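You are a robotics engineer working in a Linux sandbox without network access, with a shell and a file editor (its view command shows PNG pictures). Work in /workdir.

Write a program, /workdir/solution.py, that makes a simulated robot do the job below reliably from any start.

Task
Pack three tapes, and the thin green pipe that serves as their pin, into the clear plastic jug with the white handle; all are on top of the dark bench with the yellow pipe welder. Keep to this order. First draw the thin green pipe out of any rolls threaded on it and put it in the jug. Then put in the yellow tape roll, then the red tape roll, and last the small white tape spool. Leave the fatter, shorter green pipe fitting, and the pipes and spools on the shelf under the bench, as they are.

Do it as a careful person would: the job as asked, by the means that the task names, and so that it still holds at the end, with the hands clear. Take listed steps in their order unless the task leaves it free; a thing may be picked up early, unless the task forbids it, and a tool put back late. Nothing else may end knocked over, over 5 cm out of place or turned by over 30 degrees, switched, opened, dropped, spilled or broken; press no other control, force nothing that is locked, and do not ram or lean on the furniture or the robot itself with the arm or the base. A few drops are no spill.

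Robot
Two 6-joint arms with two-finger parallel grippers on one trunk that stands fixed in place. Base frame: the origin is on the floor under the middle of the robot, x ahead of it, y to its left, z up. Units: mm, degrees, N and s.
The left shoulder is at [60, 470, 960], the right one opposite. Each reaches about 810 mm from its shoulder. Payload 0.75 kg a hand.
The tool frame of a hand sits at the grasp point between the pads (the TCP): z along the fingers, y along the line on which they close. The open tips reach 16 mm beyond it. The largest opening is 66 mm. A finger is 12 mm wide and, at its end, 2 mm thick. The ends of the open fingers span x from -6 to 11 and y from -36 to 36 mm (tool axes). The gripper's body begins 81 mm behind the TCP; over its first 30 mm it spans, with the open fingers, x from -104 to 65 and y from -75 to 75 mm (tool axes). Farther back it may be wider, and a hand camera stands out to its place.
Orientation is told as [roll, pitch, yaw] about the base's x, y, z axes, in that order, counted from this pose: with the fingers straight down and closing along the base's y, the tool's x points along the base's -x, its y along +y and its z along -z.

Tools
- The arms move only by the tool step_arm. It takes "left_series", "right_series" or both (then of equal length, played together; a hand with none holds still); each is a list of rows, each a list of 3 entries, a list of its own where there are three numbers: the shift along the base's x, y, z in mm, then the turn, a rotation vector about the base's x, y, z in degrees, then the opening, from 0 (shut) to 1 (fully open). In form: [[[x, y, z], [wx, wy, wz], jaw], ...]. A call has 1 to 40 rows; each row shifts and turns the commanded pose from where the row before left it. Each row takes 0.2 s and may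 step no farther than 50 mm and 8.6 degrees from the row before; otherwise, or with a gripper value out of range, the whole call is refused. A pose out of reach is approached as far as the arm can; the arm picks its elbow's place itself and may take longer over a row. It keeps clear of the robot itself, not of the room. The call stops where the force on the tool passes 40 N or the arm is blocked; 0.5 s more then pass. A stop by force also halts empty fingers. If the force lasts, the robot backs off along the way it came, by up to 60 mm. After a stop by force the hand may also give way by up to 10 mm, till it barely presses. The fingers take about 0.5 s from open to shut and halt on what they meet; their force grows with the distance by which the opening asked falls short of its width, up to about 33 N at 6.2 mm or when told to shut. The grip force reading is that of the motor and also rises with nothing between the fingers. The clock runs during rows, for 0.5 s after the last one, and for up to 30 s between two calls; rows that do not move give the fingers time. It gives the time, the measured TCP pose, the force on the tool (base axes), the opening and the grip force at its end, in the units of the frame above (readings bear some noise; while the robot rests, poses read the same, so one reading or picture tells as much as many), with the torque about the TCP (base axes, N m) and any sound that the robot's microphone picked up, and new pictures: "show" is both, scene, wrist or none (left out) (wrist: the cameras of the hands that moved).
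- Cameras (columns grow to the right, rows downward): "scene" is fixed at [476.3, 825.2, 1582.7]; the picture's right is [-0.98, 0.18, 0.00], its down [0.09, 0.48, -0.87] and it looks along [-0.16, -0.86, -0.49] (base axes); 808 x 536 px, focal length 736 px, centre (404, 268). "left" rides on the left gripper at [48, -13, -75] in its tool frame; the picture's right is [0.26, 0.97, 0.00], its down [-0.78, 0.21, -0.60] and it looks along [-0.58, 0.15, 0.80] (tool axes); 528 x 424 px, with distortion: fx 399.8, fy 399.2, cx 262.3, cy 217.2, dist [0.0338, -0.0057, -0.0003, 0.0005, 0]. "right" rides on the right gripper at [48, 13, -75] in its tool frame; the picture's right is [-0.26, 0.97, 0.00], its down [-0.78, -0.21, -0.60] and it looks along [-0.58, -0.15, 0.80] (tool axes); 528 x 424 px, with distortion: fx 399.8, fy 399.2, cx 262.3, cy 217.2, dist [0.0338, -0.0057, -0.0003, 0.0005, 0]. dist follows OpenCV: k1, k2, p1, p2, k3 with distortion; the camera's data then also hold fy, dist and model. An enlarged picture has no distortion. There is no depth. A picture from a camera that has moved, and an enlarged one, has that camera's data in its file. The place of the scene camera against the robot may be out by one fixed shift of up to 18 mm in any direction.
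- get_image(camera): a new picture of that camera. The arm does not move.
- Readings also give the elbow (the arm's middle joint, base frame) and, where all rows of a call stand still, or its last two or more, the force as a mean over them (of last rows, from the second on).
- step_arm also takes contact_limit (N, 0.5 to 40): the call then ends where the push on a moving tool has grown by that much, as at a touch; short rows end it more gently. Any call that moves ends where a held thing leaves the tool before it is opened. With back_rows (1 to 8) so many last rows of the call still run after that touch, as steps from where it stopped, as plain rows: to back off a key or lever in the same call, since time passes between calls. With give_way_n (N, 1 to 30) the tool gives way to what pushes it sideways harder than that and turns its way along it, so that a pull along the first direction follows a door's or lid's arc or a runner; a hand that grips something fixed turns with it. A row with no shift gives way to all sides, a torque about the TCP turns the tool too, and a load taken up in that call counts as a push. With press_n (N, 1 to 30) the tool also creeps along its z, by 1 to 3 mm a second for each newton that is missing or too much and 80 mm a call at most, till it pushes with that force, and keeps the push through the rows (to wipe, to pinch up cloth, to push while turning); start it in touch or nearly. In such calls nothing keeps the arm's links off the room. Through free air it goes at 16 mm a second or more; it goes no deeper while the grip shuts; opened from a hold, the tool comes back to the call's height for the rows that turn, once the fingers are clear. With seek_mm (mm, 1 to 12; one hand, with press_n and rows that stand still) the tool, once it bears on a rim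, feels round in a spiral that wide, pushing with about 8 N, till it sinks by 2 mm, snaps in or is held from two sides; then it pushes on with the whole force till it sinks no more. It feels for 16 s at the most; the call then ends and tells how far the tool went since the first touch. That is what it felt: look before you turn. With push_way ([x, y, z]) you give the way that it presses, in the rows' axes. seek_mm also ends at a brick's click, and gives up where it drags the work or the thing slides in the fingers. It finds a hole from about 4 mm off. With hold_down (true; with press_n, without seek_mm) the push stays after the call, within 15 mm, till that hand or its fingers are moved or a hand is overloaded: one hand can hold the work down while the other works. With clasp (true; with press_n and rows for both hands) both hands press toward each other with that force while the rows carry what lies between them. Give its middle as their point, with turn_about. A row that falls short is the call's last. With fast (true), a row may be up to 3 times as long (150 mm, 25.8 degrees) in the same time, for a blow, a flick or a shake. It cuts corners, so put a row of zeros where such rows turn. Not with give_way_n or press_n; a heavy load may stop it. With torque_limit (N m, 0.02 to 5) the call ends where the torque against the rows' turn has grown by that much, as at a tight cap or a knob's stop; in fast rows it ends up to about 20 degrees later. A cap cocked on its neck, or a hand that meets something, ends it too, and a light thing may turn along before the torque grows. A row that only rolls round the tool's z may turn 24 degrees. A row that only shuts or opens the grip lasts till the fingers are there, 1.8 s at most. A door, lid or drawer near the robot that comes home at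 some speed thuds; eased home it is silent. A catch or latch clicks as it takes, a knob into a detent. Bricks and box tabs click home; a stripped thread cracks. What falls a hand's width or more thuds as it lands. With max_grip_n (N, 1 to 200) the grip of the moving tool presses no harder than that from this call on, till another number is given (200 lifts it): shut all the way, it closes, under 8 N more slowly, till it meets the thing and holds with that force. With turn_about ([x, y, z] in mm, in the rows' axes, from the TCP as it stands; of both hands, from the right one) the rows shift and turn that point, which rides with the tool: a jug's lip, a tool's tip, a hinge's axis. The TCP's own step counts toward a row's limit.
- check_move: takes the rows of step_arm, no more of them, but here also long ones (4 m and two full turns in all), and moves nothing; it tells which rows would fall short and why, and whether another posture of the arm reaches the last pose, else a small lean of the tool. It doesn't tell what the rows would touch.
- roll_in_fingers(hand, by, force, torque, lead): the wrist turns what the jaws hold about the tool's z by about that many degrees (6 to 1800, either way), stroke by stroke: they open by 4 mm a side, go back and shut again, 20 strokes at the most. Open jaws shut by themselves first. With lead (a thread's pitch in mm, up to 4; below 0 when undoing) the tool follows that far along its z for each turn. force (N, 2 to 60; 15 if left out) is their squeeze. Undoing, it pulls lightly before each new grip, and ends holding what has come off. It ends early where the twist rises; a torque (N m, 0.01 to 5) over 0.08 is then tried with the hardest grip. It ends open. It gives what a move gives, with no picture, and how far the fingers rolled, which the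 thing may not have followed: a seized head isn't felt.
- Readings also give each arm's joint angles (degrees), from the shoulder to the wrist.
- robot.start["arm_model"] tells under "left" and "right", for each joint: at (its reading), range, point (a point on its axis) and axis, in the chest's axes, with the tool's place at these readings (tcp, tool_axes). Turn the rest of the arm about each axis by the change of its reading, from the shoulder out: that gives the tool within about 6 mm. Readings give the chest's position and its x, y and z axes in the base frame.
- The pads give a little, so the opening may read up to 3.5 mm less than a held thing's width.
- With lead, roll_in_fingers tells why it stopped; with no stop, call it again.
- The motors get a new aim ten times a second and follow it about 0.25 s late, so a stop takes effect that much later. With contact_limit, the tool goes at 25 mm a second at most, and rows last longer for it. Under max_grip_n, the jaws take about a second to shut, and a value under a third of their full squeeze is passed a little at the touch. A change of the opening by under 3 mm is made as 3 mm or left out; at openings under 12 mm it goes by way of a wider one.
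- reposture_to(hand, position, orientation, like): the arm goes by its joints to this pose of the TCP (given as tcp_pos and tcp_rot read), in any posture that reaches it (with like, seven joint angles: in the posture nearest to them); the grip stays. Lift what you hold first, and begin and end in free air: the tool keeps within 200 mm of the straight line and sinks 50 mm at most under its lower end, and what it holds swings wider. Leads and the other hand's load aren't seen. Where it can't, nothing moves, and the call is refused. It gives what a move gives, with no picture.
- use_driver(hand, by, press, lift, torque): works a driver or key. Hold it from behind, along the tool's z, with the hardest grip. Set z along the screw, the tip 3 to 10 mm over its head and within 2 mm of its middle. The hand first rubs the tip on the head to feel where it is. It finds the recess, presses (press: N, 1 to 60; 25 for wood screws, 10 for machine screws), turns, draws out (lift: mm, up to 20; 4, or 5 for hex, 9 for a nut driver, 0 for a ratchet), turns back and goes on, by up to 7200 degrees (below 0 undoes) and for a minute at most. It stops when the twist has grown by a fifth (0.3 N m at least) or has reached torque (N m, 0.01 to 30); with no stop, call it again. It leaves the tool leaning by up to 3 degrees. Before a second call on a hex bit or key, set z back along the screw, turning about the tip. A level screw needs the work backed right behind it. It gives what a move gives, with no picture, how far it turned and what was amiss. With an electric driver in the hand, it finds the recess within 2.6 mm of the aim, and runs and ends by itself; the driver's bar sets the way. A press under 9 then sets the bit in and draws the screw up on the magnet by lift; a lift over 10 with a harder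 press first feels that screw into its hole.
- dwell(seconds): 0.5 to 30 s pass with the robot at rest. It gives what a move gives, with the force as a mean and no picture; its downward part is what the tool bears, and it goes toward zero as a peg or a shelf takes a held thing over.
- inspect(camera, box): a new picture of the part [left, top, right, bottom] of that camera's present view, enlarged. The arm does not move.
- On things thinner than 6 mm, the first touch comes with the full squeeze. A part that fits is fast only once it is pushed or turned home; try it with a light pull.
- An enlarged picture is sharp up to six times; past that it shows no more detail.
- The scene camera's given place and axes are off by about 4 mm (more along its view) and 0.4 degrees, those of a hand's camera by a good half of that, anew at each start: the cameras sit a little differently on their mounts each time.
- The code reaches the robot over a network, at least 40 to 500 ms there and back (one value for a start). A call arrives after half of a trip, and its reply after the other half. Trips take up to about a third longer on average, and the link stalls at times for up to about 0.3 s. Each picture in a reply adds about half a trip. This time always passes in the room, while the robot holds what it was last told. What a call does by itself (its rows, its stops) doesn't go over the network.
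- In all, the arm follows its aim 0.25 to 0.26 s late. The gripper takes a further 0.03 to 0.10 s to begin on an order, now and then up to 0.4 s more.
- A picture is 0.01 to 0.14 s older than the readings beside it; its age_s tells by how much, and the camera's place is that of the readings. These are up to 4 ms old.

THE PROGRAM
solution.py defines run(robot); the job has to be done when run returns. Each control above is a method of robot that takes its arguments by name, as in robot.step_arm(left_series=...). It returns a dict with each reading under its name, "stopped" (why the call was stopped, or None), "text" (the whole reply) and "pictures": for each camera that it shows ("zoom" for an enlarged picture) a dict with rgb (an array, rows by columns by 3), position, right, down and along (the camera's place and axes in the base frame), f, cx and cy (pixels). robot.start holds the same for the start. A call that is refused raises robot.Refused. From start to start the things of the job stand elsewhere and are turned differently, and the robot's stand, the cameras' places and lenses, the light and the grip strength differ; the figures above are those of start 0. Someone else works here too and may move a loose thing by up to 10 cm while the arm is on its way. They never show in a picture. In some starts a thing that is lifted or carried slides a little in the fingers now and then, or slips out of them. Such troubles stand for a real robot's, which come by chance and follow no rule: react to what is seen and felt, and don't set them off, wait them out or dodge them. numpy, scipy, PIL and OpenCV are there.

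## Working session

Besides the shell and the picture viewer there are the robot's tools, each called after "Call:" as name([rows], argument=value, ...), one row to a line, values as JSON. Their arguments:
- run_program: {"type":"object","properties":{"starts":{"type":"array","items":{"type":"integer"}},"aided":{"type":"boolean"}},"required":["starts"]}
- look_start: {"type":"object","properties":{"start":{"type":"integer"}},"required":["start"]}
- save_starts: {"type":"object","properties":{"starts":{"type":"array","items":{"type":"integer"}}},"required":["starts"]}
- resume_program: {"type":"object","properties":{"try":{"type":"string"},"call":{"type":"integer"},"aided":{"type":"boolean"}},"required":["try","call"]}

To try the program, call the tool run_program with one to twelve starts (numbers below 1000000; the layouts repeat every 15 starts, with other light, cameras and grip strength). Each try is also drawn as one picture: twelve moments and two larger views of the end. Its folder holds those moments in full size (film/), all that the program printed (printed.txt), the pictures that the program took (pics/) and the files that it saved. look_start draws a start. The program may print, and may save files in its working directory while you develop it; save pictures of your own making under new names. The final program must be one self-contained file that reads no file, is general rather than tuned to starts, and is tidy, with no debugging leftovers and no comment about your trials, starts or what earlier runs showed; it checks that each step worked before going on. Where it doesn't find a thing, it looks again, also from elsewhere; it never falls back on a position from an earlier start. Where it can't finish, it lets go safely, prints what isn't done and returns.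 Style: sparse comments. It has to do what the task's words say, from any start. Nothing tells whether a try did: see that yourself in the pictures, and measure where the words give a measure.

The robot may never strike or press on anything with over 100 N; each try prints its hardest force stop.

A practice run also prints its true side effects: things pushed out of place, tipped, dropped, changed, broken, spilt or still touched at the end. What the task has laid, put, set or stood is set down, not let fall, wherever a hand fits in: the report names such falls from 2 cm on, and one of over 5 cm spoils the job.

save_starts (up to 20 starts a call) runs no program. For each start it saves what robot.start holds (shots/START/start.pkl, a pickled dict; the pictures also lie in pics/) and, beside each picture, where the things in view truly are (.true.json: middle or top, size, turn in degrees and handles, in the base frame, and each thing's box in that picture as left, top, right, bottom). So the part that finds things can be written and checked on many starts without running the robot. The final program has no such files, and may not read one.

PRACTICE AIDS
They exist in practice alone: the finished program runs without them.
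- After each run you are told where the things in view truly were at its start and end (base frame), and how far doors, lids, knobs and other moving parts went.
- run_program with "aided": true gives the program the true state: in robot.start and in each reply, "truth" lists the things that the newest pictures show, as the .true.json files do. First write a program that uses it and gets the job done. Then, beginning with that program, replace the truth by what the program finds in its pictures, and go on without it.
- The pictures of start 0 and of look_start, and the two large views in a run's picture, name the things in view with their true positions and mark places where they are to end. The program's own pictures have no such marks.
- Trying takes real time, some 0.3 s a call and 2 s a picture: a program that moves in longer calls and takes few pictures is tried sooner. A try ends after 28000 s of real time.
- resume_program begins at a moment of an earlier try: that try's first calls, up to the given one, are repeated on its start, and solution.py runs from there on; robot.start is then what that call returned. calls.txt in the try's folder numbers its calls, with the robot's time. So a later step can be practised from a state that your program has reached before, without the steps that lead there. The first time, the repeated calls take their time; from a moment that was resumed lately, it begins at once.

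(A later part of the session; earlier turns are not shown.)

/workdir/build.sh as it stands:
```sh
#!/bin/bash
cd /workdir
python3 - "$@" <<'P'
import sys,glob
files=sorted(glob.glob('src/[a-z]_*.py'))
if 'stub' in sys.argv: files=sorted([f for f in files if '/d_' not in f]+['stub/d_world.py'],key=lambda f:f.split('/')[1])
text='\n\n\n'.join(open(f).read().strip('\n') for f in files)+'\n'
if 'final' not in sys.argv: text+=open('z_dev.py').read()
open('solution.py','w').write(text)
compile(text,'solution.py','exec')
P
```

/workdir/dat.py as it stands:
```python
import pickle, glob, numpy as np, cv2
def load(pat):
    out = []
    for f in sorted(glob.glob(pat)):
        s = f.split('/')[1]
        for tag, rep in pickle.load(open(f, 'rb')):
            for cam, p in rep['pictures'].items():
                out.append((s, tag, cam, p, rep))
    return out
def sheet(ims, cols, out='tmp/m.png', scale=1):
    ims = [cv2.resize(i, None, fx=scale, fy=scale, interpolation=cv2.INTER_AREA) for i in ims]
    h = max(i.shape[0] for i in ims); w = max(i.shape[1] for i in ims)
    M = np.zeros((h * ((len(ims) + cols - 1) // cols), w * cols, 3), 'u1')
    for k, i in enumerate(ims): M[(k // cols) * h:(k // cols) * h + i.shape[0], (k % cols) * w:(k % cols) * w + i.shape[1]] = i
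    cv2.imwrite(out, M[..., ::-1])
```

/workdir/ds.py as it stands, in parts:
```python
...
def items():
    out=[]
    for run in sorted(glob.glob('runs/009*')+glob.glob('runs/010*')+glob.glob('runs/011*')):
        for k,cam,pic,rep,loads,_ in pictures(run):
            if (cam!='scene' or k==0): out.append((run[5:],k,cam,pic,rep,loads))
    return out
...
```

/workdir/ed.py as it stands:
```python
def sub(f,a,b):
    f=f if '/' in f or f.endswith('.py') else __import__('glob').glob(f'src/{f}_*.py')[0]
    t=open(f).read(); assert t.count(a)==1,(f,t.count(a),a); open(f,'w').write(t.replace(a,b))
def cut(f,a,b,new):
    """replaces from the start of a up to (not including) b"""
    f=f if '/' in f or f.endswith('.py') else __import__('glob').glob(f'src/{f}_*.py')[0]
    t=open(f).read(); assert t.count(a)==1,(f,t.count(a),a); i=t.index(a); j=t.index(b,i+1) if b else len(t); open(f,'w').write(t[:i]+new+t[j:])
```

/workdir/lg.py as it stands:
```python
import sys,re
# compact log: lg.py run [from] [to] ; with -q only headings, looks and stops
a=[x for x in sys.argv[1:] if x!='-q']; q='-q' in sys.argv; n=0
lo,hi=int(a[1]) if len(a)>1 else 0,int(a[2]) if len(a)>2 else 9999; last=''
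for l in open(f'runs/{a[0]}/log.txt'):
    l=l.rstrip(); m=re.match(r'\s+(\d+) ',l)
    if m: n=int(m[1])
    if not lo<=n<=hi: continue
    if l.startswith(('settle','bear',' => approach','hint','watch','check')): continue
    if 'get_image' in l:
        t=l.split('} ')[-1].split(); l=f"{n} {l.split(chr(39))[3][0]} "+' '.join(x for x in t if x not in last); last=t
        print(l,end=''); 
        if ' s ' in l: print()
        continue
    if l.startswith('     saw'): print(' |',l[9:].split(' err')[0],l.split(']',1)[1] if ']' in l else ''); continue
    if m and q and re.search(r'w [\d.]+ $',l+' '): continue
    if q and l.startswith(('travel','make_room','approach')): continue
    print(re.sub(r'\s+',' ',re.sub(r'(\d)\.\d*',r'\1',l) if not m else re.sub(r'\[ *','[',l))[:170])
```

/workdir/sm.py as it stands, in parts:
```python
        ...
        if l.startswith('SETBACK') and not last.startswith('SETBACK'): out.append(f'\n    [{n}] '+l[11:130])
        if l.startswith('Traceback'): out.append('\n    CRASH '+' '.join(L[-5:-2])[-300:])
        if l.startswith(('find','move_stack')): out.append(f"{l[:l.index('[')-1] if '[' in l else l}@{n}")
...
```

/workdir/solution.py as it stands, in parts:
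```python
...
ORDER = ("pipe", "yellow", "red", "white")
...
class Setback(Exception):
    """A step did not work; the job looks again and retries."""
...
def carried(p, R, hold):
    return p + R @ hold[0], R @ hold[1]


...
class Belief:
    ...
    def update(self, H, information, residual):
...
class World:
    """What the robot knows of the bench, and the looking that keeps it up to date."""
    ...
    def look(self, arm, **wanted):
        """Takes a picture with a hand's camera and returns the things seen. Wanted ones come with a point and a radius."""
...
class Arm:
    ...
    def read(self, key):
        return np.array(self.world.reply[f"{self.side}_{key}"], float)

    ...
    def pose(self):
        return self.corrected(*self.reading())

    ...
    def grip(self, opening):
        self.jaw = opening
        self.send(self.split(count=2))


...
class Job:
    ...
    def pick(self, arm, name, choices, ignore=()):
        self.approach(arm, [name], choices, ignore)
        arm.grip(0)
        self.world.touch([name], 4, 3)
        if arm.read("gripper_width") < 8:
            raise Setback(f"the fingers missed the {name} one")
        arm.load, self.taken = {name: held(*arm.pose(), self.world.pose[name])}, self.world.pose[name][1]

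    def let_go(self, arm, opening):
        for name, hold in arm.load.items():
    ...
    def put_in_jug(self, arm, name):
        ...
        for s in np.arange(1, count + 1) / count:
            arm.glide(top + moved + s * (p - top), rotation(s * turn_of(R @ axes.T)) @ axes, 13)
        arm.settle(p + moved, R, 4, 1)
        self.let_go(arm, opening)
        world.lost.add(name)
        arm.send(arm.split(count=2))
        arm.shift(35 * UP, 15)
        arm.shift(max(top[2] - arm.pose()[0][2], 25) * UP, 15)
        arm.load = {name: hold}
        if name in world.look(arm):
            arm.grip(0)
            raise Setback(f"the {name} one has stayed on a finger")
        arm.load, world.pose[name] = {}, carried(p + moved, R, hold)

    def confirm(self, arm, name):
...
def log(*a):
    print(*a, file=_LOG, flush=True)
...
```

```bash
cd /workdir && python pl.py 017_start69 | cut -c1-200; python pl.py 017_start66 | cut -c1-200;  python pl.py 017_start61 | cut -c1-200
```

```text
pull right left ([ 375.5 -132.8  933. ] R(-37,58))
   20 l cmd [-0.6  2.2  0.3] [-0.3  0.1  0.3] at [684.1   0.  -31.4] F [-20.   2.   2.] M [-0.  -0.3 -0.4] q [ 44.2  64.8 -58.   31.6] 
   21 l cmd [ -7.5   1.1 -27.1] [0.3 3.  0.1] at [683.4   0.  -33.1] F [16. -3. 13.] M [0.  0.1 0.4] q [ 44.1  65.4 -59.2  31.3] 
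   33 l cmd [ -2.   -1.1 -16.3] [0.2 1.4 0.1] at [681.9  -0.  -36. ] F [-15.   4.  16.] M [-0.5 -0.4 -0.4] q [ 44.   65.7 -58.4  31.3] 
                                         34 r cmd [ 7.8 -2.  31.8] [-1.1 -4.3 -0.1] at [463.3  -0.   12.4] F [ -5.   2. -18.] M [ 0.  -0.  -0.3] 
                                         35 r cmd [ 0.3 -0.2  4.1] [ 0.2 -0.7 -0. ] at [463.5  -0.   13. ] F [ -3.   2. -17.] M [-0.2  0.  -0.2] 
                                         36 r cmd [ 0.3 -0.3  4.3] [ 0.3 -0.6 -0.2] at [463.9   0.   14.1] F [  4.  -1. -16.] M [-0.2  0.2  0. ] 
                                         37 r cmd [ 0.8 -1.1  5. ] [ 0.3 -0.6 -0.4] at [464.5  -0.   15.2] F [  0.   1. -21.] M [-0.3 -0.  -0. ] 
                                         38 r cmd [ 0.  -0.   4.6] [ 0.2 -0.4 -0.3] at [464.9   0.   16.3] F [  6.  -4. -22.] M [0.1 0.1 0.5] 
                                         39 r cmd [ 0.3 -0.6  5.2] [ 0.1 -0.5 -0.4] at [465.    0.   16.6] F [  6.  -3. -26.] M [0.1 0.1 0.5] 
                                         40 r cmd [ 0.3 -0.2  5.2] [ 0.1 -0.5 -0.2] at [465.5   0.   18.4] F [  6.  -3. -28.] M [-0.  -0.1  0.2] 
                                         41 r cmd [-0.1  0.7  5.2] [ 0.  -0.5 -0.1] at [465.8   0.   19.1] F [  2.  -1. -33.] M [-0.1 -0.2 -0.3] 
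                                         42 r cmd [-0.7  2.   4.8] [ 0.1 -0.4  0.1] at [466.    0.   19.6] F [ 14.  -9. -31.] M [0.1 0.1 0.3] 
                                         43 r cmd [-4.4  4.4 21.9] [0.4 0.6 0.6] at [465.1   0.   20.8] F [-0. -0.  2.] M [0.3 0.2 0.3] STOP
pull right left ([ 375.  -139.7  931.8] R(-37,57))
   103 l cmd [ 0.6 -1.5  1.9] [ 0.3 -0.  -0.4] at [686.9  -0.  -30.4] F [-20.   3.   2.] M [-0.1 -0.1 -0.1] q [ 44.9  63.1 -56.6  32.7] 
   104 l cmd [ -7.4   1.1 -27.3] [0.3 3.  0.1] at [686.3  -0.  -33.1] F [18. -3. 13.] M [-0.1  0.1  0.4] q [ 45.   63.6 -58.   32.5] 
   116 l cmd [ -2.1   0.7 -16.4] [-0.   1.7  0.2] at [685.8  -0.  -33.3] F [-10.   3.  16.] M [-0.1 -0.5 -0.3] q [ 44.8  63.9 -57.5  32. ] 
                                         117 r cmd [ 6.6 -2.  30.2] [-1.2 -4.2 -0. ] at [461.2  -0.   20.3] F [-10.   4. -20.] M [ 0.  -0.3 -0.4] 
                                         118 r cmd [-0.7  1.4  3.6] [ 0.4 -0.3 -0. ] at [461.4   0.   20.8] F [ -3.   1. -18.] M [-0.1 -0.1 -0.3] 
                                         119 r cmd [-0.1  0.6  4.1] [ 0.3 -0.5 -0.2] at [461.5  -0.   21.4] F [  1.   0. -18.] M [-0.6  0.  -0.2] 
                                         120 r cmd [0.1 0.1 4.3] [ 0.3 -0.5 -0.2] at [461.6   0.   22.7] F [  2.  -1. -20.] M [-0.6 -0.  -0.2] 
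                                         121 r cmd [ 0.2 -0.4  4.4] [ 0.1 -0.5 -0.2] at [462.4  -0.   40.8] F [ -1.   1. -11.] M [-0.3  0.2 -0.1] 
                                         122 r cmd [-3.8 -5.   8.6] [-0.5  1.9 -0. ] at [461.5  -0.   52.7] F [  1.   2. -10.] M [-0.1 -0.3 -0.3] 
                                         123 r cmd [-4.2  1.6 18.9] [-0.2  1.2  0.7] at [458.8  -0.   72.7] F [ -0.  -0. -10.] M [-0.1 -0.3 -0.4] 
                                         124 r cmd [-2.9  2.8 27.1] [ 0.2 -0.2  0.6] at [456.1  -0.   98.7] F [-1.  0. -9.] M [-0.1 -0.3 -0.4] 
                                         125 r cmd [-18.5 -57.1  14.4] [-0.2  0.1 -0. ] at [435.2   0.  115.6] F [  0.   2. -10.] M [-0.  -0.3 -0.4] 
   126 l cmd [ 8.6 -0.7 40.7] [-0.3 -4.7 -0.3] at [686.3   0.  -32.7] F [-10.   3.   2.] M [-0.2 -0.2 -0.3] q [ 44.9  63.8 -57.8  32.1] 
   127 l cmd [ 0.4 -0.  48.9] [-0.3 -2.   0. ] at [686.    0.  -17.1] F [ 1.  1. -8.] M [-0.  -0.3 -0.3] q [ 43.8  62.2 -53.9  33.9] 
   128 l cmd [ 0.1 -0.5  9.4] [-0.1 -0.5 -0.3] at [687.3  -0.   -7.9] F [ 6. -1. -8.] M [ 0.  -0.1 -0.1] q [ 43.3  61.6 -52.7  34. ] 
   129 l cmd [-27.1 -13.7   6.4] [ 0.1  1.2 -0.3] at [662.9   0.    7.4] F [24. -3. -4.] M [-0.2 -0.1 -0.2] q [ 37.3  69.4 -54.8  34. ] 
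pull right left ([ 337.5 -141.   928.5] R(-22,66))
   30 l cmd [ 7.3  5.9 -6.6] [-0.2  0.1 -0.2] at [661.9  -0.  -35.1] F [-25.   5.   2.] M [0.2 0.1 0.3] q [ 48.5  61.5 -72.4  52.3] 
   31 l cmd [ -6.6   1.3 -24.2] [0.4 2.8 0. ] at [662.7   0.  -35.4] F [ 9. -3. 12.] M [-0.  -0.1  0.1] q [ 48.7  61.1 -72.4  52.3] 
   40 l cmd [ -2.8  -0.8 -14. ] [-0.2  1.3  0.1] at [662.1  -0.  -35.7] F [-18.   6.  16.] M [ 0.  -0.4 -0.3] q [ 48.8  61.3 -72.7  52.6] 
                                         41 r cmd [ 7.6 -1.6 27.5] [-0.9 -4.1  0. ] at [426.9  -0.    3.5] F [-11.   5. -21.] M [ 0.1 -0.1 -0.2] 
                                         42 r cmd [-0.7  1.1  2.9] [ 0.3 -0.2 -0. ] at [427.1   0.    4.3] F [ -9.   2. -22.] M [-0.  -0.2 -0.2] 
                                         43 r cmd [-0.6  0.8  3. ] [ 0.3 -0.2 -0.1] at [427.7  -0.    5. ] F [  9.  -2. -15.] M [-0.1  0.5  0.3] 
                                         44 r cmd [ 0.8 -0.7  4.3] [ 0.1 -0.5 -0.3] at [428.   -0.    5.4] F [  3.  -1. -21.] M [0.1 0.4 0.3] 
                                         45 r cmd [ 0.  -0.5  3.8] [ 0.1 -0.4 -0.1] at [427.9  -0.    5.7] F [  1.   2. -25.] M [-0.3 -0.2 -0.1] 
                                         46 r cmd [-0.1  0.1  3.7] [ 0.1 -0.4 -0. ] at [427.7   0.    6.2] F [ -0.   2. -27.] M [-0.3 -0.1 -0.1] 
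                                         47 r cmd [-0.1  0.6  3.6] [ 0.1 -0.4 -0. ] at [427.6   0.    6.5] F [  2.   2. -28.] M [-0.3 -0.1 -0.1] 
                                         48 r cmd [0.1 0.4 3.8] [ 0.1 -0.4 -0.1] at [427.7  -0.    7.6] F [  7.   1. -29.] M [-0.4  0.1 -0. ] 
   49 l cmd [ -2.7  -0.7 -10.6] [-0.4  0.9  0.2] at [663.   -0.  -33.9] F [19. -5. 22.] M [ 0.1 -0.   0.3] q [ 48.8  61.1 -73.1  52.6] 
                                         50 r cmd [0.4 0.1 4.1] [-0.  -0.5 -0.1] at [428.   -0.    8.5] F [  8.  -0. -31.] M [-0.4  0.  -0. ] 
                                         51 r cmd [-2.7  0.6 24. ] [0.2 0.4 0. ] at [427.3  -0.   17.6] F [ 3. -1.  3.] M [0.2 0.3 0.2] STOP
pull right left ([ 384.  -127.9  934.6] R(-37,58))
   18 l cmd [ 7.3  3.4 -6.6] [ 0.1 -0.2  0.2] at [683.2   0.  -29.8] F [-20.   2.   3.] M [0.1 0.2 0.4] q [ 43.3  66.5 -59.6  29.5] 
   19 l cmd [ -7.6   1.  -27.2] [0.3 3.  0.1] at [683.8   0.  -31.4] F [12. -2. 11.] M [-0.1 -0.1  0.1] q [ 43.5  66.5 -60.1  29.4] 
   30 l cmd [ -2.7   1.1 -15.5] [-0.1  1.5  0.2] at [682.8   0.  -31.5] F [ 6. -2. 18.] M [0.1 0.  0.4] q [ 43.3  66.8 -60.5  29.4] 
                                         31 r cmd [ 8.4 -2.  31.9] [-1.  -4.3 -0.1] at [464.4   0.    5.8] F [ -6.  -0. -13.] M [0.3 0.6 0.3] 
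                                         32 r cmd [ 0.1 -0.4  4.1] [-0.  -0.6  0. ] at [466.2  -0.    8.4] F [ -2.   2. -14.] M [-0.1  0.2 -0.2] 
                                         33 r cmd [-0.7  0.1  4.4] [ 0.  -0.5  0. ] at [466.9  -0.   10.1] F [  1.   3. -16.] M [-0.4  0.2 -0.3] 
                                         34 r cmd [-1.   0.4  4.7] [-0.  -0.4 -0.1] at [467.8  -0.   26.6] F [ 2. -1. -7.] M [0.1 0.3 0.3] 
                                         35 r cmd [-5.5 -0.6 28.3] [ 0.2  2.9 -0.3] at [464.6  -0.   56.9] F [  2.   0. -10.] M [-0.1 -0.3 -0.4] 
                                         36 r cmd [-1.6  1.8 26.5] [0.2 0.5 0.6] at [464.5   0.   82.6] F [ 1.  0. -9.] M [-0.1 -0.3 -0.3] 
                                         37 r cmd [-41.7 -47.9   6.6] [ 0.1  1.2 -0.3] at [422.8   0.   96.4] F [15. -3.  2.] M [-0.3 -0.3 -0.3] 
   38 l cmd [ 9.9 -1.1 41. ] [-0.2 -4.5 -0.3] at [683.5   0.  -30.7] F [-20.   1.   4.] M [0.2 0.2 0.3] q [ 43.4  66.6 -60.2  29.4] 
   39 l cmd [ 0.3 -0.  48.8] [-0.2 -2.   0. ] at [686.2   0.  -11.9] F [ 6. -1. -8.] M [ 0.  -0.  -0.1] q [ 42.7  63.9 -54.5  31.3] 
   40 l cmd [-27.2 -13.9   6.3] [ 0.1  1.2 -0.3] at [661.7  -0.    2.4] F [23. -2. -4.] M [-0.2 -0.2 -0.3] q [ 36.9  71.6 -58.   31.6] 
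```

```bash
cd /workdir && PRED=1 python rv.py 017_start66 6 11 017_start49 160 017_start69 22 2>&1 | cut -c1-160 | head -60; python lg.py 017_start69 8 34 -q | cut -c1-200
```

```text
6 left {'jug': (array([348. ,   9.5, 956.7]), 230), 'fitting': (array([348. ,   9.5, 956.7]), 230)}
   yellow [ 323.1 -128.2  913.2] tilt 3 match 0.56 shown 0.52
   pipe [ 340.1 -144.   920.7] tilt 1 match 0.81 shown 0.36
   white [ 344.8 -154.6  860.4] tilt 0 match 0.66 shown 0.18
   jug [355.9  15.9 935.9] tilt 1 match 0.67 shown 1.00
   jug [371.7  23.7 936.7] tilt 2 match 0.39 shown 1.00
   jug [347.6   4.9 928.5] tilt 1 match 0.41 shown 0.99
   jug [235.4 149.3 937.9] tilt 0 match 0.50 shown 0.65
   jug [323.   -5.1 932.6] tilt 1 match 0.41 shown 0.89
   jug [338.5 -36.4 932.6] tilt 4 match 0.33 shown 0.87
   jug [259.2 120.5 932.5] tilt 4 match 0.31 shown 0.76
   jug [318.  -11.6 935.6] tilt 0 match 0.47 shown 0.88
   jug [318.2   0.6 941.2] tilt 0 match 0.40 shown 0.88
   jug [348.6 -15.4 921. ] tilt 2 match 0.38 shown 0.97
   jug [353.9   7.7 931.1] tilt 2 match 0.55 shown 1.00
   jug [358.5  16.5 935. ] tilt 2 match 0.65 shown 1.00
   jug [369.6  30.6 934.1] tilt 1 match 0.37 shown 1.00
   jug [377.9  39.8 926.8] tilt 1 match 0.33 shown 1.00
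   fitting [312.2 -98.5 957.9] tilt 1 match 0.40 shown 0.42
   fitting [ 347.7 -180.1  917.4] tilt 1 match 0.68 shown 0.21
   fitting [ 334.6 -148.2  955.3] tilt 1 match 0.58 shown 0.48
seen ['yellow', 'pipe', 'jug'] lost {'fitting'}
11 right {'jug': (array([356.6,  14.6, 932.8]), 135)}
   jug [362.5   6.5 927.6] tilt 5 match 0.32 shown 1.00
   jug [358.1   9.5 934. ] tilt 3 match 0.27 shown 1.00
   jug [307.3 -90.6 927.9] tilt 2 match 0.26 shown 0.85
   jug [443.4  84.4 945.4] tilt 4 match 0.35 shown 1.00
   jug [290.9 106.9 924.1] tilt 1 match 0.22 shown 0.99
   jug [401.  -57.1 938.1] tilt 3 match 0.23 shown 0.99
   jug [430.6 107.6 943.9] tilt 4 match 0.28 shown 1.00
   jug [321.6 -81.  920. ] tilt 1 match 0.20 shown 0.87
   jug [354.5   5.1 939. ] tilt 4 match 0.30 shown 1.00
   jug [358.8  13.7 946.4] tilt 3 match 0.25 shown 1.00
   yellow [ 342.7 -151.4  903. ] tilt 2 match 0.86 shown 0.74
   pipe [ 345.6 -146.7  908. ] tilt 1 match 0.61 shown 0.58
   red [ 344.9 -154.3  884.2] tilt 0 match 0.16 shown 0.15
   red [ 345.9 -152.9  885. ] tilt 0 match 0.15 shown 0.14
seen ['yellow', 'pipe'] lost {'fitting', 'jug'}
160 left {}
   jug [414.4 -60.2 946.9] tilt 2 match 0.38 shown 0.12
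   jug [414.4 -60.2 946.9] tilt 2 match 0.38 shown 0.12
   red [ 443.2  -67.7 1061.9] tilt 35 match 0.00 shown 0.73
seen [] lost {'fitting', 'red'}
Traceback (most recent call last):
  File "/workdir/rv.py", line 35, in <module>
    w,cam,wanted,T=restore(run,int(a),P); print(a,cam,wanted)
                   ~~~~~~~^^^^^^^^^^^^^^
  File "/workdir/rv.py", line 6, in restore
    P=P or pictures(run); _,cam,pic,rep,loads,pose=[x for x in P if x[0]==k][0]
                                                   ~~~~~~~~~~~~~~~~~~~~~~~~~^^^
IndexError: list index out of range
9 r P388,-140,915/0 J377,113,935/0 T390,-140,904/0 T390,-140,885/0 W388,-140,868/0 | y373,-131,910/0 p373,-131,920/0 r374,-131,892/0 w372,-130,873/0 lost  b865 
13 r  | y373,-131,910/0 p373,-130,919/0 r374,-131,891/0 w373,-130,873/0 lost  b865 
14 l  | y378,-136,909/0 p377,-136,919/0 f425,-296,934/1* lost  b865 
17 l  | y379,-137,909/0 p378,-137,919/0 lost  b865 
pick right pipe pull_choices (arm)
23 r  | p378,-138,918/0 lost  b864 
26 r  | p378,-138,918/0 lost  b864 
28 r P387,-141,915/0 T388,-141,904/0 T388,-141,885/0 W387,-140,868/0 | p377,-138,918/0 lost  b864 
pull right left ([ 375 -132 933 ] R(-37,58))
```

View /workdir/tmp/m.png

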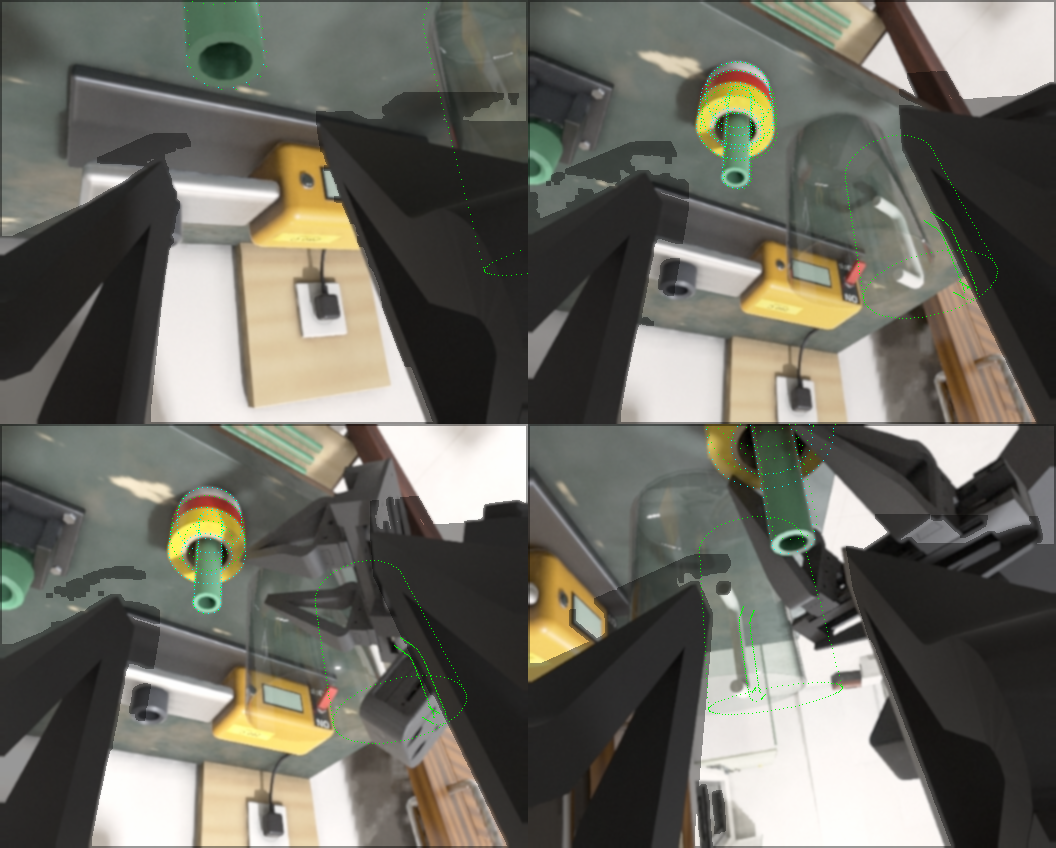

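```bash
cd /workdir && Q=1 PRED=1 python rv.py 017_start66 11 017_start69 17 23 26 2>&1 | cut -c1-160 | head -60; python lg.py 017_start69 15 34 | cut -c1-200;  python lg.py 017_start69 98 116 | cut -c1-200
```

```text
11 right {'jug': (array([356.6,  14.6, 932.8]), 135)}
seen ['yellow', 'pipe'] lost {'jug', 'fitting'}
17 left {}
seen ['yellow', 'pipe'] lost set()
23 right {'jug': (array([350.1,  97.2, 939.4]), 135)}
seen ['pipe'] lost set()
26 right {}
seen ['pipe'] lost set()
 15 l 29.3 5 [38.5 -10.8 -25.1] -> [376.8 -113.7 941.6] [0.3 -56.6 -36.7] F [-8. 18. 2.] w 45.9
 16 l 30.1 1 [1.4 -1.9 4.9] -> [378.9 -115.9 945.9] [-0.2 -57.3 -36.2] F [-7. 18. 2.] w 45.9
17 l P388,-140,915/0 J377,113,935/0 T390,-140,904/0 T390,-140,885/0 W388,-140,868/0 | y379,-137,909/0 p378,-137,919/0 lost  b865 
 18 l 32.1 3 [7.3 -6.3 -9.4] -> [386.3 -120.9 937. ] [-1. -57.5 -35.3] F [-8. 18. 3.] w 45.9
 19 l 33.2 2 [6.2 -5.8 -8.2] -> [391.1 -128.3 928.7] [0.1 -57.6 -36.7] F [-8. 18. 2.] w 45.9
 20 l 34.0 1 [1.6 1.6 0.3] -> [392.1 -128.1 928.6] [-0.5 -57.4 -35.9] F [-8. 18. 2.] w 45.9
 21 l 35.0 2 [-2.7 7.1 -27.1] -> [394.8 -125.8 926.9] [0.6 -57.6 -37. ] F [5. -16. 13.] w 45.9
pick right pipe pull_choices (arm)
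approach right (pipe) pull_choices (arm)
travel right [ 378 -172 1012] R(90,45) jaw=38
 22 r 38.6 14 [152.6 -22.4 -92.6] -> [375.7 -222. 1037.7] [6.3 -46.9 84.6] F [2. -1. 7.] w 38.1
23 r  | p378,-138,918/0 lost  b864 
 24 r 41.8 3 [5.2 52.6 -18.8] -> [377. -169.4 1013.3] [2.7 -47. 88. ] F [-12. -8. -3.] w 38.1
 25 r 42.8 2 [12.8 -9. 19. ] -> [390.3 -174.5 1015.9] [1.5 -47.7 86. ] F [1. 0. -8.] w 38.1
26 r  | p378,-138,918/0 lost  b864 
 27 r 44.6 3 [-4.9 14.2 -43.8] -> [389.5 -162. 994.5] [0.7 -47.8 86.5] F [3. -1. 6.] w 38.1
28 r P387,-141,915/0 T388,-141,904/0 T388,-141,885/0 W387,-140,868/0 | p377,-138,918/0 lost  b864 
 29 r 46.5 3 [0.4 7.9 -11.8] -> [387.9 -154.5 982.5] [0.7 -47.8 86.5] F [3. -1. 7.] w 38.1
 30 r 47.5 2 [7.6 9.5 -1.9] -> [392.9 -147.8 975.3] [0.7 -47.6 86.2] F [-11. -9. 1.] w 38.1
 31 r 48.4 1 [-7.4 -2.9 -8.8] -> [393.4 -147.4 973.6] [1. -47.9 85.3] F [14. 4. 11.] w 37.5
 32 r 49.6 2 [0. 0. 0.] -> [391.7 -147.8 971.4] [1.2 -48. 85.3] F [9. 3. 10.] w 18.6
pull right left ([ 375 -132 933 ] R(-37,58))
 33 l 50.6 2 [-2. 1.2 -16.3] -> [394.6 -124.2 924. ] [-0.7 -57. -35.3] F [-4. 14. 16.] w 45.9
 34 r 51.8 2 [7. 4. 31.8] -> [391.6 -146.4 972.4] [0.8 -47.3 85.8] F [-5. -3. -18.] w 18.6
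98 l P389,-141,923/8 J377,113,935/0 T385,-143,904/0 T391,-141,885/0 W391,-134,868/0 | y376,-143,907/0 f427,-298,935/1* lost  b864 
 99 l 134.8 4 [19.7 -13.5 -22.8] -> [372.4 -121.1 944.8] [2.3 -57.3 -38.9] F [-7. 18. 2.] w 45.9
100 l  | y376,-144,907/0 lost  b864 
 101 l 136.9 3 [8.6 -7.1 -7.9] -> [380.2 -128.5 937.6] [0.9 -57.1 -37.2] F [-8. 20. 2.] w 45.9
 102 l 137.9 2 [7.1 -4.4 -8.3] -> [388.5 -131.6 927.5] [0.2 -57.1 -36.5] F [-7. 17. 3.] w 45.9
 103 l 138.7 1 [-1.1 -1.3 1.9] -> [388.9 -133. 929.6] [1.1 -57.2 -37.8] F [-7. 19. 2.] w 45.9
 104 l 139.7 2 [-2.6 7. -27.3] -> [389.6 -132. 926.9] [1.8 -57.4 -38.3] F [6. -17. 13.] w 45.9
pick right pipe pull_choices (arm)
approach right (pipe) pull_choices (arm)
travel right [ 390 -177 1012] R(102,47) jaw=38
 105 r 143.8 15 [117.3 -14.1 -59. ] -> [333.2 -220.2 1069.2] [13.5 -37.4 87.4] F [-15. -4. -7.] w 38.1
 106 r 145.4 5 [63.1 -1.9 -32.2] -> [400.3 -222.6 1041.8] [3.8 -51.6 100.5] F [4. -1. 7.] w 38.1
107 r P388,-142,923/8 T385,-144,904/1 | p381,-141,920/2 lost  b863 
 108 r 149.1 3 [-10.3 43.6 -28.7] -> [390.2 -178.9 1014. ] [2.7 -50.7 101.7] F [2. -1. 7.] w 38.1
 109 r 150.1 2 [9. -5.1 21.1] -> [400.1 -180.2 1019.8] [-1.6 -50.5 102.1] F [18. 6. 1.] w 38.1
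110 r P388,-141,923/8 W390,-134,868/0 | p380,-141,920/2 lost  b863 
 111 r 151.9 3 [-6.8 16.5 -35.5] -> [392.7 -166.5 999.9] [-1.2 -50.7 101.1] F [4. -1. 7.] w 38.1
112 r  | p380,-141,920/2 lost  b863 
 113 r 154.0 3 [-0.4 7.3 -10.8] -> [391.8 -159.6 988.3] [-2. -50.9 102. ] F [3. -1. 7.] w 38.1
 114 r 155.0 2 [-0.4 6.8 -8.2] -> [391.1 -153.7 979.1] [-1.9 -50.4 102.1] F [-1. -3. 4.] w 38.1
 115 r 156.2 2 [0. 0. 0.] -> [393. -152.6 979.2] [-2.6 -50.5 102.3] F [4. -0. 5.] w 18.6
pull right left ([ 375 -139 931] R(-37,57))
 116 l 157.4 2 [-0.4 2.2 -16.4] -> [389. -131.7 926.7] [1.8 -57.2 -38.8] F [-2. 10. 16.] w 45.9
```

View /workdir/tmp/m.png

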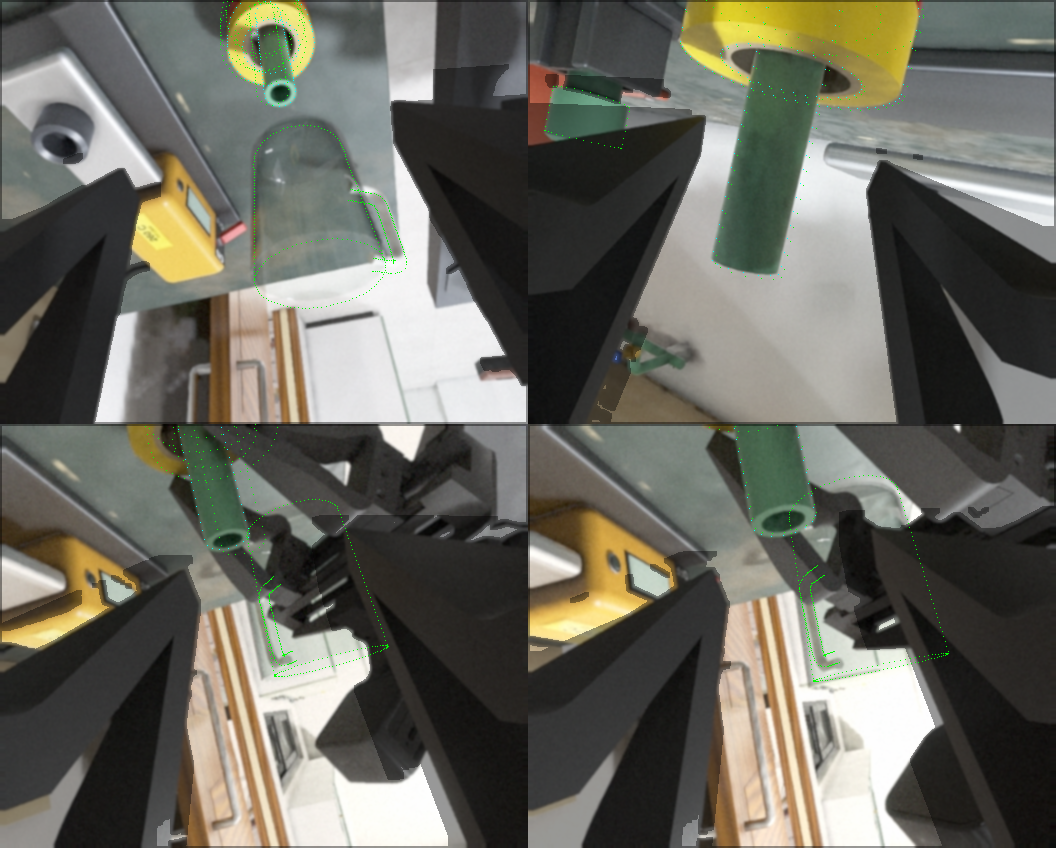

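```bash
cd /workdir && cat > tmp/e3.py <<'EOF'
import sys; sys.path.insert(0,'/workdir')
from ed import *
sub('g','''        arm.load = {name: hold}
        if name in world.look(arm):
            arm.grip(0)
            raise Setback(f"the {name} one has stayed on a finger")
        arm.load, world.pose[name] = {}, carried(p + moved, R, hold)
''','''        arm.grip(0)
        if arm.read("gripper_width") > 7:
            arm.load = {name: hold}
            raise Setback(f"the {name} one has stayed on a finger")
        arm.grip(66)
        world.pose[name] = carried(p + moved, R, hold)
''')
EOF
python tmp/e3.py; cat > z_fault.py <<'EOF'


# development only: lets a carried thing go in mid-move
import zlib as _zl
_F = {}
_call2 = World.call
def _faulty(self, tool, **o):
    if not _F:
        h = _zl.crc32(np.array(self.robot.start["right_tcp_pos"] + self.robot.start["left_tcp_pos"]).tobytes() + self.robot.start["pictures"]["scene"]["rgb"].tobytes())
        rng = np.random.default_rng(h)
        _F.update(todo={n: rng.uniform(0, 1) ** 2 for n in rng.choice(ORDER, 2, replace=False)}, on=False)
        log("FAULTS", _F["todo"])
    for s, a in self.arms.items():
        if tool == "step_arm" and s + "_series" in o and len(a.load) == 1 and _F["on"]:
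            n = next(iter(a.load))
            rows = [list(r) for r in o[s + "_series"]]
            if n in _F["todo"] and len(rows) > 2:
                k = int(_F["todo"].pop(n) * (len(rows) - 2) * 0.6)
                for r in rows[k:k + 2]: r[2] = min(1.0, (float(a.read("gripper_width")) + 16) / 66)
                o = {s + "_series": rows + [[[0, 0, 0], [0, 0, 0], 0]] * 3}
                log("FAULT", n, "row", k, "of", len(rows))
    return _call2(self, tool, **o)
World.call = _faulty
_put = Job.put_in_jug
def _put2(self, arm, name):
    _F["on"] = True
    try: return _put(self, arm, name)
    finally: _F["on"] = False
Job.put_in_jug = _put2
EOF
./build.sh && cat z_fault.py >> solution.py && sed -i "s/if l.startswith('Traceback')/if l.startswith('FAULT '): out.append(f'\\\\n  !![{n}] '+l)\n        if l.startswith('Traceback')/" sm.py && python sm.py 017_start74
```

```text
start74 find yellow@0 find jug@3 move_stack@7 pull9 p+ R y+ R r+ R w+ cpu 41 calls 187
```

Call:
run_program(starts=[75,76,77,78,82,84,86,87], aided=true)

```text
start 75: the program ran to its end; ended at 304 s after 244 calls; force stops 0; side effects: none; picture: runs/018_start75/film.png
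truly, at the start (base frame, mm): short water pipe middle [438.0, -190.0, 915.0], turned -90.0 degrees; plastic jug middle [447.0, 54.0, 935.0], turned -93.0 degrees; insulating tape middle [440.0, -190.0, 904.0], turned 90.0 degrees; insulating tape middle [440.0, -190.0, 885.0], turned 90.0 degrees; thread tape middle [438.0, -190.0, 868.0], turned 90.0 degrees; pipe socket fitting middle [488.0, -350.0, 908.0], turned -90.0 degrees; plumbing rag middle [412.0, -549.0, 869.0], its own corners [[411.0, -498.0, 861.0], [408.0, -504.0, 862.0], [387.0, -514.0, 861.0], [375.0, -507.0, 861.0]], 28% lying open
truly, at the end (base frame, mm): short water pipe middle [448.0, 65.0, 905.0], turned -84.0 degrees; plastic jug middle [445.0, 53.0, 935.0], turned -92.0 degrees; insulating tape middle [431.0, 66.0, 873.0], turned 165.0 degrees; insulating tape middle [472.0, 90.0, 930.0], turned 120.0 degrees; thread tape middle [442.0, 97.0, 925.0], turned 122.0 degrees; pipe welder switch middle [550.0, 25.0, 903.0], turned to -0.0 degrees (shut 0.0, open 50.0); pipe welder middle [608.0, -100.0, 906.0], turned -90.0 degrees; pipe socket fitting middle [488.0, -350.0, 908.0], turned -90.0 degrees
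truly, parts that move: pipe welder switch turns from 0 (shut) to 50 (open) degrees: -0 at the start, -0 to -0 on the way, -0 at the end; hose seals drawer slides from 0 (shut) to 179 (open) mm: 0 at the start, 0 to 0 on the way, 0 at the end

start 76: the program ran to its end; ended at 268 s after 215 calls; force stops 0; side effects: none; picture: runs/018_start76/film.png
truly, at the start (base frame, mm): short water pipe middle [388.0, -140.0, 915.0], turned -90.0 degrees; plastic jug middle [382.0, 140.0, 935.0], turned 48.0 degrees; insulating tape middle [390.0, -140.0, 904.0], turned 90.0 degrees; insulating tape middle [390.0, -140.0, 885.0], turned 90.0 degrees; thread tape middle [388.0, -140.0, 868.0], turned 90.0 degrees; pipe socket fitting middle [438.0, -300.0, 908.0], turned -90.0 degrees; plumbing rag middle [362.0, -499.0, 869.0], its own corners [[361.0, -448.0, 861.0], [358.0, -454.0, 862.0], [337.0, -464.0, 861.0], [325.0, -457.0, 861.0]], 28% lying open
truly, at the end (base frame, mm): short water pipe middle [363.0, 130.0, 905.0], turned 47.0 degrees; plastic jug middle [383.0, 140.0, 935.0], turned 48.0 degrees; insulating tape middle [384.0, 135.0, 873.0], turned 48.0 degrees; insulating tape middle [376.0, 104.0, 902.0], turned 94.0 degrees; thread tape middle [339.0, 137.0, 890.0], turned 68.0 degrees; pipe welder switch middle [500.0, 75.0, 903.0], turned to -0.0 degrees (shut 0.0, open 50.0); pipe welder middle [558.0, -50.0, 906.0], turned -90.0 degrees; pipe socket fitting middle [438.0, -300.0, 908.0], turned -90.0 degrees
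truly, parts that move: pipe welder switch turns from 0 (shut) to 50 (open) degrees: -0 at the start, -0 to -0 on the way, -0 at the end; hose seals drawer slides from 0 (shut) to 179 (open) mm: 0 at the start, 0 to 0 on the way, 0 at the end; test pump lever turns from 0 (shut) to 26 (open) degrees: -0 at the start, -0 to -0 on the way, -0 at the end

start 77: the program ran to its end; ended at 328 s after 235 calls; force stops 0; side effects: none; picture: runs/018_start77/film.png
truly, at the start (base frame, mm): short water pipe middle [438.0, -140.0, 915.0], turned -90.0 degrees; plastic jug middle [437.0, 53.0, 935.0], turned 156.0 degrees; insulating tape middle [440.0, -140.0, 904.0], turned 90.0 degrees; insulating tape middle [440.0, -140.0, 885.0], turned 90.0 degrees; thread tape middle [438.0, -140.0, 868.0], turned 90.0 degrees; pipe socket fitting middle [488.0, -300.0, 908.0], turned -90.0 degrees
truly, at the end (base frame, mm): short water pipe middle [478.0, 124.0, 904.0], turned -126.0 degrees; plastic jug middle [460.0, 137.0, 935.0], turned 149.0 degrees; insulating tape middle [495.0, 148.0, 894.0], turned 149.0 degrees; insulating tape middle [468.0, 99.0, 894.0], turned 161.0 degrees; thread tape middle [453.0, 141.0, 915.0], turned 83.0 degrees; pipe welder switch middle [550.0, 75.0, 903.0], turned to -0.0 degrees (shut 0.0, open 50.0); pipe socket fitting middle [488.0, -300.0, 908.0], turned -90.0 degrees; pipe welder middle [608.0, -50.0, 906.0], turned -90.0 degrees
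truly, parts that move: pipe welder switch turns from 0 (shut) to 50 (open) degrees: -0 at the start, -0 to -0 on the way, -0 at the end; test pump lever turns from 0 (shut) to 26 (open) degrees: -0 at the start, -0 to -0 on the way, -0 at the end; hose seals drawer slides from 0 (shut) to 179 (open) mm: 0 at the start, 0 to 0 on the way, 0 at the end

start 78: the program ran to its end; ended at 257 s after 205 calls; force stops 0; side effects: none; picture: runs/018_start78/film.png
truly, at the start (base frame, mm): short water pipe middle [439.0, -140.0, 915.0], turned -90.0 degrees; plastic jug middle [407.0, 80.0, 935.0], turned 82.0 degrees; insulating tape middle [440.0, -140.0, 904.0], turned 90.0 degrees; insulating tape middle [440.0, -140.0, 885.0], turned 90.0 degrees; thread tape middle [438.0, -140.0, 868.0], turned 90.0 degrees; pipe socket fitting middle [488.0, -300.0, 908.0], turned -90.0 degrees
truly, at the end (base frame, mm): short water pipe middle [422.0, 27.0, 919.0], turned -177.0 degrees; plastic jug middle [407.0, 81.0, 935.0], turned 82.0 degrees; insulating tape middle [390.0, 70.0, 873.0], turned -53.0 degrees; insulating tape middle [398.0, 72.0, 892.0], turned -87.0 degrees; thread tape middle [395.0, 69.0, 910.0], turned 117.0 degrees; pipe socket fitting middle [488.0, -300.0, 908.0], turned -90.0 degrees; pipe welder switch middle [550.0, 75.0, 903.0], turned to -0.0 degrees (shut 0.0, open 50.0); pipe welder middle [608.0, -50.0, 906.0], turned -90.0 degrees
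truly, parts that move: pipe welder switch turns from 0 (shut) to 50 (open) degrees: -0 at the start, -0 to -0 on the way, -0 at the end

start 82: the program ran to its end; ended at 276 s after 197 calls; force stops 0; side effects: none; picture: runs/018_start82/film.png
truly, at the start (base frame, mm): short water pipe middle [488.0, -140.0, 915.0], turned -90.0 degrees; plastic jug middle [483.0, 160.0, 935.0], turned 66.0 degrees; insulating tape middle [490.0, -140.0, 904.0], turned 90.0 degrees; insulating tape middle [490.0, -140.0, 885.0], turned 90.0 degrees; thread tape middle [488.0, -140.0, 868.0], turned 90.0 degrees; pipe socket fitting middle [538.0, -300.0, 908.0], turned -90.0 degrees
truly, at the end (base frame, mm): short water pipe middle [470.0, 135.0, 905.0], turned -84.0 degrees; plastic jug middle [481.0, 162.0, 935.0], turned 64.0 degrees; insulating tape middle [479.0, 167.0, 894.0], turned -130.0 degrees; insulating tape middle [468.0, 167.0, 930.0], turned 89.0 degrees; thread tape middle [459.0, 113.0, 890.0], turned 155.0 degrees; pipe welder switch middle [600.0, 75.0, 903.0], turned to -0.0 degrees (shut 0.0, open 50.0); pipe socket fitting middle [538.0, -300.0, 908.0], turned -90.0 degrees; pipe welder middle [658.0, -50.0, 906.0], turned -90.0 degrees
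truly, parts that move: pipe welder switch turns from 0 (shut) to 50 (open) degrees: -0 at the start, -0 to -0 on the way, -0 at the end; hose seals drawer slides from 0 (shut) to 179 (open) mm: 0 at the start, 0 to 0 on the way, 0 at the end

start 84: the program ran to its end; ended at 320 s after 216 calls; force stops 0; side effects: none; picture: runs/018_start84/film.png
truly, at the start (base frame, mm): short water pipe middle [389.0, -140.0, 915.0], turned -90.0 degrees; plastic jug middle [377.0, 113.0, 935.0], turned 56.0 degrees; insulating tape middle [390.0, -140.0, 904.0], turned 90.0 degrees; insulating tape middle [390.0, -140.0, 885.0], turned 90.0 degrees; thread tape middle [388.0, -140.0, 868.0], turned 90.0 degrees; pipe socket fitting middle [438.0, -300.0, 908.0], turned -90.0 degrees; pipe welder middle [558.0, -50.0, 906.0], turned -90.0 degrees; pipe welder switch middle [500.0, 75.0, 903.0], turned to -0.0 degrees (shut 0.0, open 50.0)
truly, at the end (base frame, mm): short water pipe middle [375.0, 107.0, 913.0], turned -105.0 degrees; plastic jug middle [377.0, 113.0, 935.0], turned 56.0 degrees; insulating tape middle [358.0, 75.0, 895.0], turned 106.0 degrees; insulating tape middle [371.0, 108.0, 944.0], turned 162.0 degrees; thread tape middle [352.0, 69.0, 918.0], turned 116.0 degrees; pipe welder switch middle [500.0, 75.0, 903.0], turned to -0.0 degrees (shut 0.0, open 50.0); pipe socket fitting middle [438.0, -300.0, 908.0], turned -90.0 degrees; pipe welder middle [558.0, -50.0, 906.0], turned -90.0 degrees
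truly, parts that move: pipe welder switch turns from 0 (shut) to 50 (open) degrees: -0 at the start, -0 to -0 on the way, -0 at the end

start 86: the program ran to its end; ended at 395 s after 267 calls; force stops 2, the hardest at 43 N; side effects: nipple on the floor; picture: runs/018_start86/film.png
truly, at the start (base frame, mm): short water pipe middle [388.0, -190.0, 915.0], turned -90.0 degrees; plastic jug middle [405.0, 96.0, 935.0], turned -77.0 degrees; insulating tape middle [390.0, -190.0, 904.0], turned 90.0 degrees; insulating tape middle [390.0, -190.0, 885.0], turned 90.0 degrees; thread tape middle [388.0, -190.0, 868.0], turned 90.0 degrees; pipe socket fitting middle [438.0, -350.0, 908.0], turned -90.0 degrees; plumbing rag middle [362.0, -549.0, 869.0], its own corners [[361.0, -498.0, 861.0], [358.0, -504.0, 862.0], [337.0, -514.0, 861.0], [325.0, -507.0, 861.0]], 28% lying open
truly, at the end (base frame, mm): plastic jug middle [405.0, 96.0, 935.0], turned -77.0 degrees; pipe welder switch middle [501.0, 25.0, 903.0], turned to -0.0 degrees (shut 0.0, open 50.0); pipe welder middle [558.0, -100.0, 906.0], turned -90.0 degrees; pipe socket fitting middle [438.0, -350.0, 908.0], turned -90.0 degrees
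truly, parts that move: pipe welder switch turns from 0 (shut) to 50 (open) degrees: -0 at the start, -0 to -0 on the way, -0 at the end; hose seals drawer slides from 0 (shut) to 179 (open) mm: 0 at the start, 0 to 0 on the way, 0 at the end; test pump lever turns from 0 (shut) to 26 (open) degrees: -0 at the start, -0 to -0 on the way, -0 at the end; test pump valve turns from 0 (shut) to 90 (open) degrees: 0 at the start, 0 to 0 on the way, 0 at the end; bleed valve turns from 0 (shut) to 90 (open) degrees: -0 at the start, -0 to -0 on the way, -0 at the end
Not packed: pipe, yellow, red, white (the pipe one could not be got into the jug).

start 87: the program ran to its end; ended at 331 s after 236 calls; force stops 0; side effects: none; picture: runs/018_start87/film.png
truly, at the start (base frame, mm): short water pipe middle [438.0, -140.0, 915.0], turned -90.0 degrees; plastic jug middle [427.0, 169.0, 935.0], turned -3.0 degrees; insulating tape middle [440.0, -140.0, 904.0], turned 90.0 degrees; insulating tape middle [440.0, -140.0, 885.0], turned 90.0 degrees; thread tape middle [438.0, -140.0, 868.0], turned 90.0 degrees; pipe socket fitting middle [488.0, -300.0, 908.0], turned -90.0 degrees
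truly, at the end (base frame, mm): short water pipe middle [409.0, 168.0, 904.0], turned 150.0 degrees; plastic jug middle [426.0, 168.0, 935.0], turned -1.0 degrees; insulating tape middle [381.0, 172.0, 895.0], turned 89.0 degrees; insulating tape middle [434.0, 178.0, 895.0], turned 108.0 degrees; thread tape middle [376.0, 173.0, 921.0], turned 122.0 degrees; pipe welder switch middle [550.0, 75.0, 903.0], turned to -0.0 degrees (shut 0.0, open 50.0); pipe welder middle [608.0, -50.0, 906.0], turned -90.0 degrees; pipe socket fitting middle [488.0, -300.0, 908.0], turned -90.0 degrees
truly, parts that move: pipe welder switch turns from 0 (shut) to 50 (open) degrees: -0 at the start, -0 to -0 on the way, -0 at the end; hose seals drawer slides from 0 (shut) to 179 (open) mm: 0 at the start, 0 to 0 on the way, 0 at the end
```

```bash
cd /workdir && python sm.py 018
```

```text
start75 find yellow@0 find jug@3 
    [24] check the jug one has been moved find jug@27 find yellow@38 find pipe@41 pull0 p+ R y+ R 
  !![153] FAULT red row 4 of 10 
    [154] travel the right hand lost what it held find jug@154 find red@155 R r+ R 
  !![205] FAULT white row 1 of 13 
    [206] travel the right hand lost what it held find jug@208 find white@209 R w+ cpu 48 calls 244
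start76 find yellow@0 find jug@3 pull1 
  !![49] FAULT pipe row 2 of 16 
    [50] travel the right hand lost what it held find jug@50 find yellow@51 find pipe@54 R p+ R y+ R r+ R 
  !![175] FAULT white row 1 of 13 
    [176] travel the right hand lost what it held find jug@176 find white@177 R w+ cpu 43 calls 215
start77 find yellow@0 find jug@3 pull9 find jug@64 p+ R 
  !![108] FAULT yellow row 5 of 15 
    [109] travel the right hand lost what it held find jug@109 find yellow@110 L y+ find red@151 R 
  !![169] FAULT red row 4 of 13 
    [170] travel the right hand lost what it held find jug@170 find red@171 R r+ R w+ cpu 49 calls 235
start78 find yellow@0 find jug@3 pull5 p+ R y+ R 
  !![116] FAULT red row 3 of 13 
    [117] travel the right hand lost what it held find jug@117 find red@118 R r+ R 
  !![168] FAULT white row 0 of 13 
    [169] travel the right hand lost what it held find jug@169 find white@170 R w+ cpu 31 calls 205
start82 find yellow@0 find jug@3 pull1 p+ R y+ R 
  !![110] FAULT red row 0 of 11 
    [111] travel the right hand lost what it held find jug@111 find red@112 R r+ R 
  !![161] FAULT white row 1 of 12 
    [162] travel the right hand lost what it held find jug@162 find white@163 R w+ cpu 35 calls 197
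start84 find yellow@0 find jug@3 pull5 p+ R y+ R 
  !![127] FAULT red row 0 of 14 
    [128] travel the right hand lost what it held find jug@128 find red@129 R r+ R 
  !![178] FAULT white row 2 of 12 
    [179] travel the right hand lost what it held find jug@179 find white@180 R w+ cpu 44 calls 216
start86 find yellow@0 find jug@3 pull6 
  !![56] FAULT pipe row 0 of 13 
    [57] travel the right hand lost what it held find jug@57 find yellow@59 find pipe@62 L find jug@100 find yellow@103 find pipe@105 L find jug@107 find yellow@108 find pipe@110 R 
    [120] approach the pipe one is not where it was seen find jug@120 find yellow@121 find pipe@123 R 
    [134] approach the pipe one is not where it was seen find jug@134 find yellow@135 find pipe@137 
    [139] watch the left hand finds no pose that is free and within reach R 
    [162] approach the pipe one is not where it was seen find jug@165 find yellow@167 find pipe@170 
    [173] watch the left hand finds no pose that is free and within reach L find jug@182 find yellow@185 find pipe@188 
    [191] watch the left hand finds no pose that is free and within reach R 
    [213] settle stopped in row 3 (right hand): the force on the tool passed its limit at 40 N (the readings are from after the s find jug@215 find yellow@217 find pipe@220 
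    [222] watch the left hand finds no pose that is free and within reach R 
    [227] travel stopped in row 2 (right hand): the force on the tool passed its limit at 43 N (the readings are from after the s find jug@229 find yellow@231 find pipe@233 
    [236] watch the left hand finds no pose that is free and within reach R 
    [258] approach the pipe one is not where it was seen cpu 73 calls 267
start87 find yellow@0 find jug@3 
    [10] check the jug one has been moved find jug@10 find yellow@13 find pipe@15 pull0 p+ R 
  !![95] FAULT yellow row 0 of 12 
    [96] travel the right hand lost what it held find jug@96 find yellow@97 R 
    [129] put_in_jug the yellow one has stayed on a finger y+ R 
  !![164] FAULT red row 1 of 13 
    [165] travel the right hand lost what it held find jug@165 find red@166 R r+ R w+ cpu 45 calls 236
```

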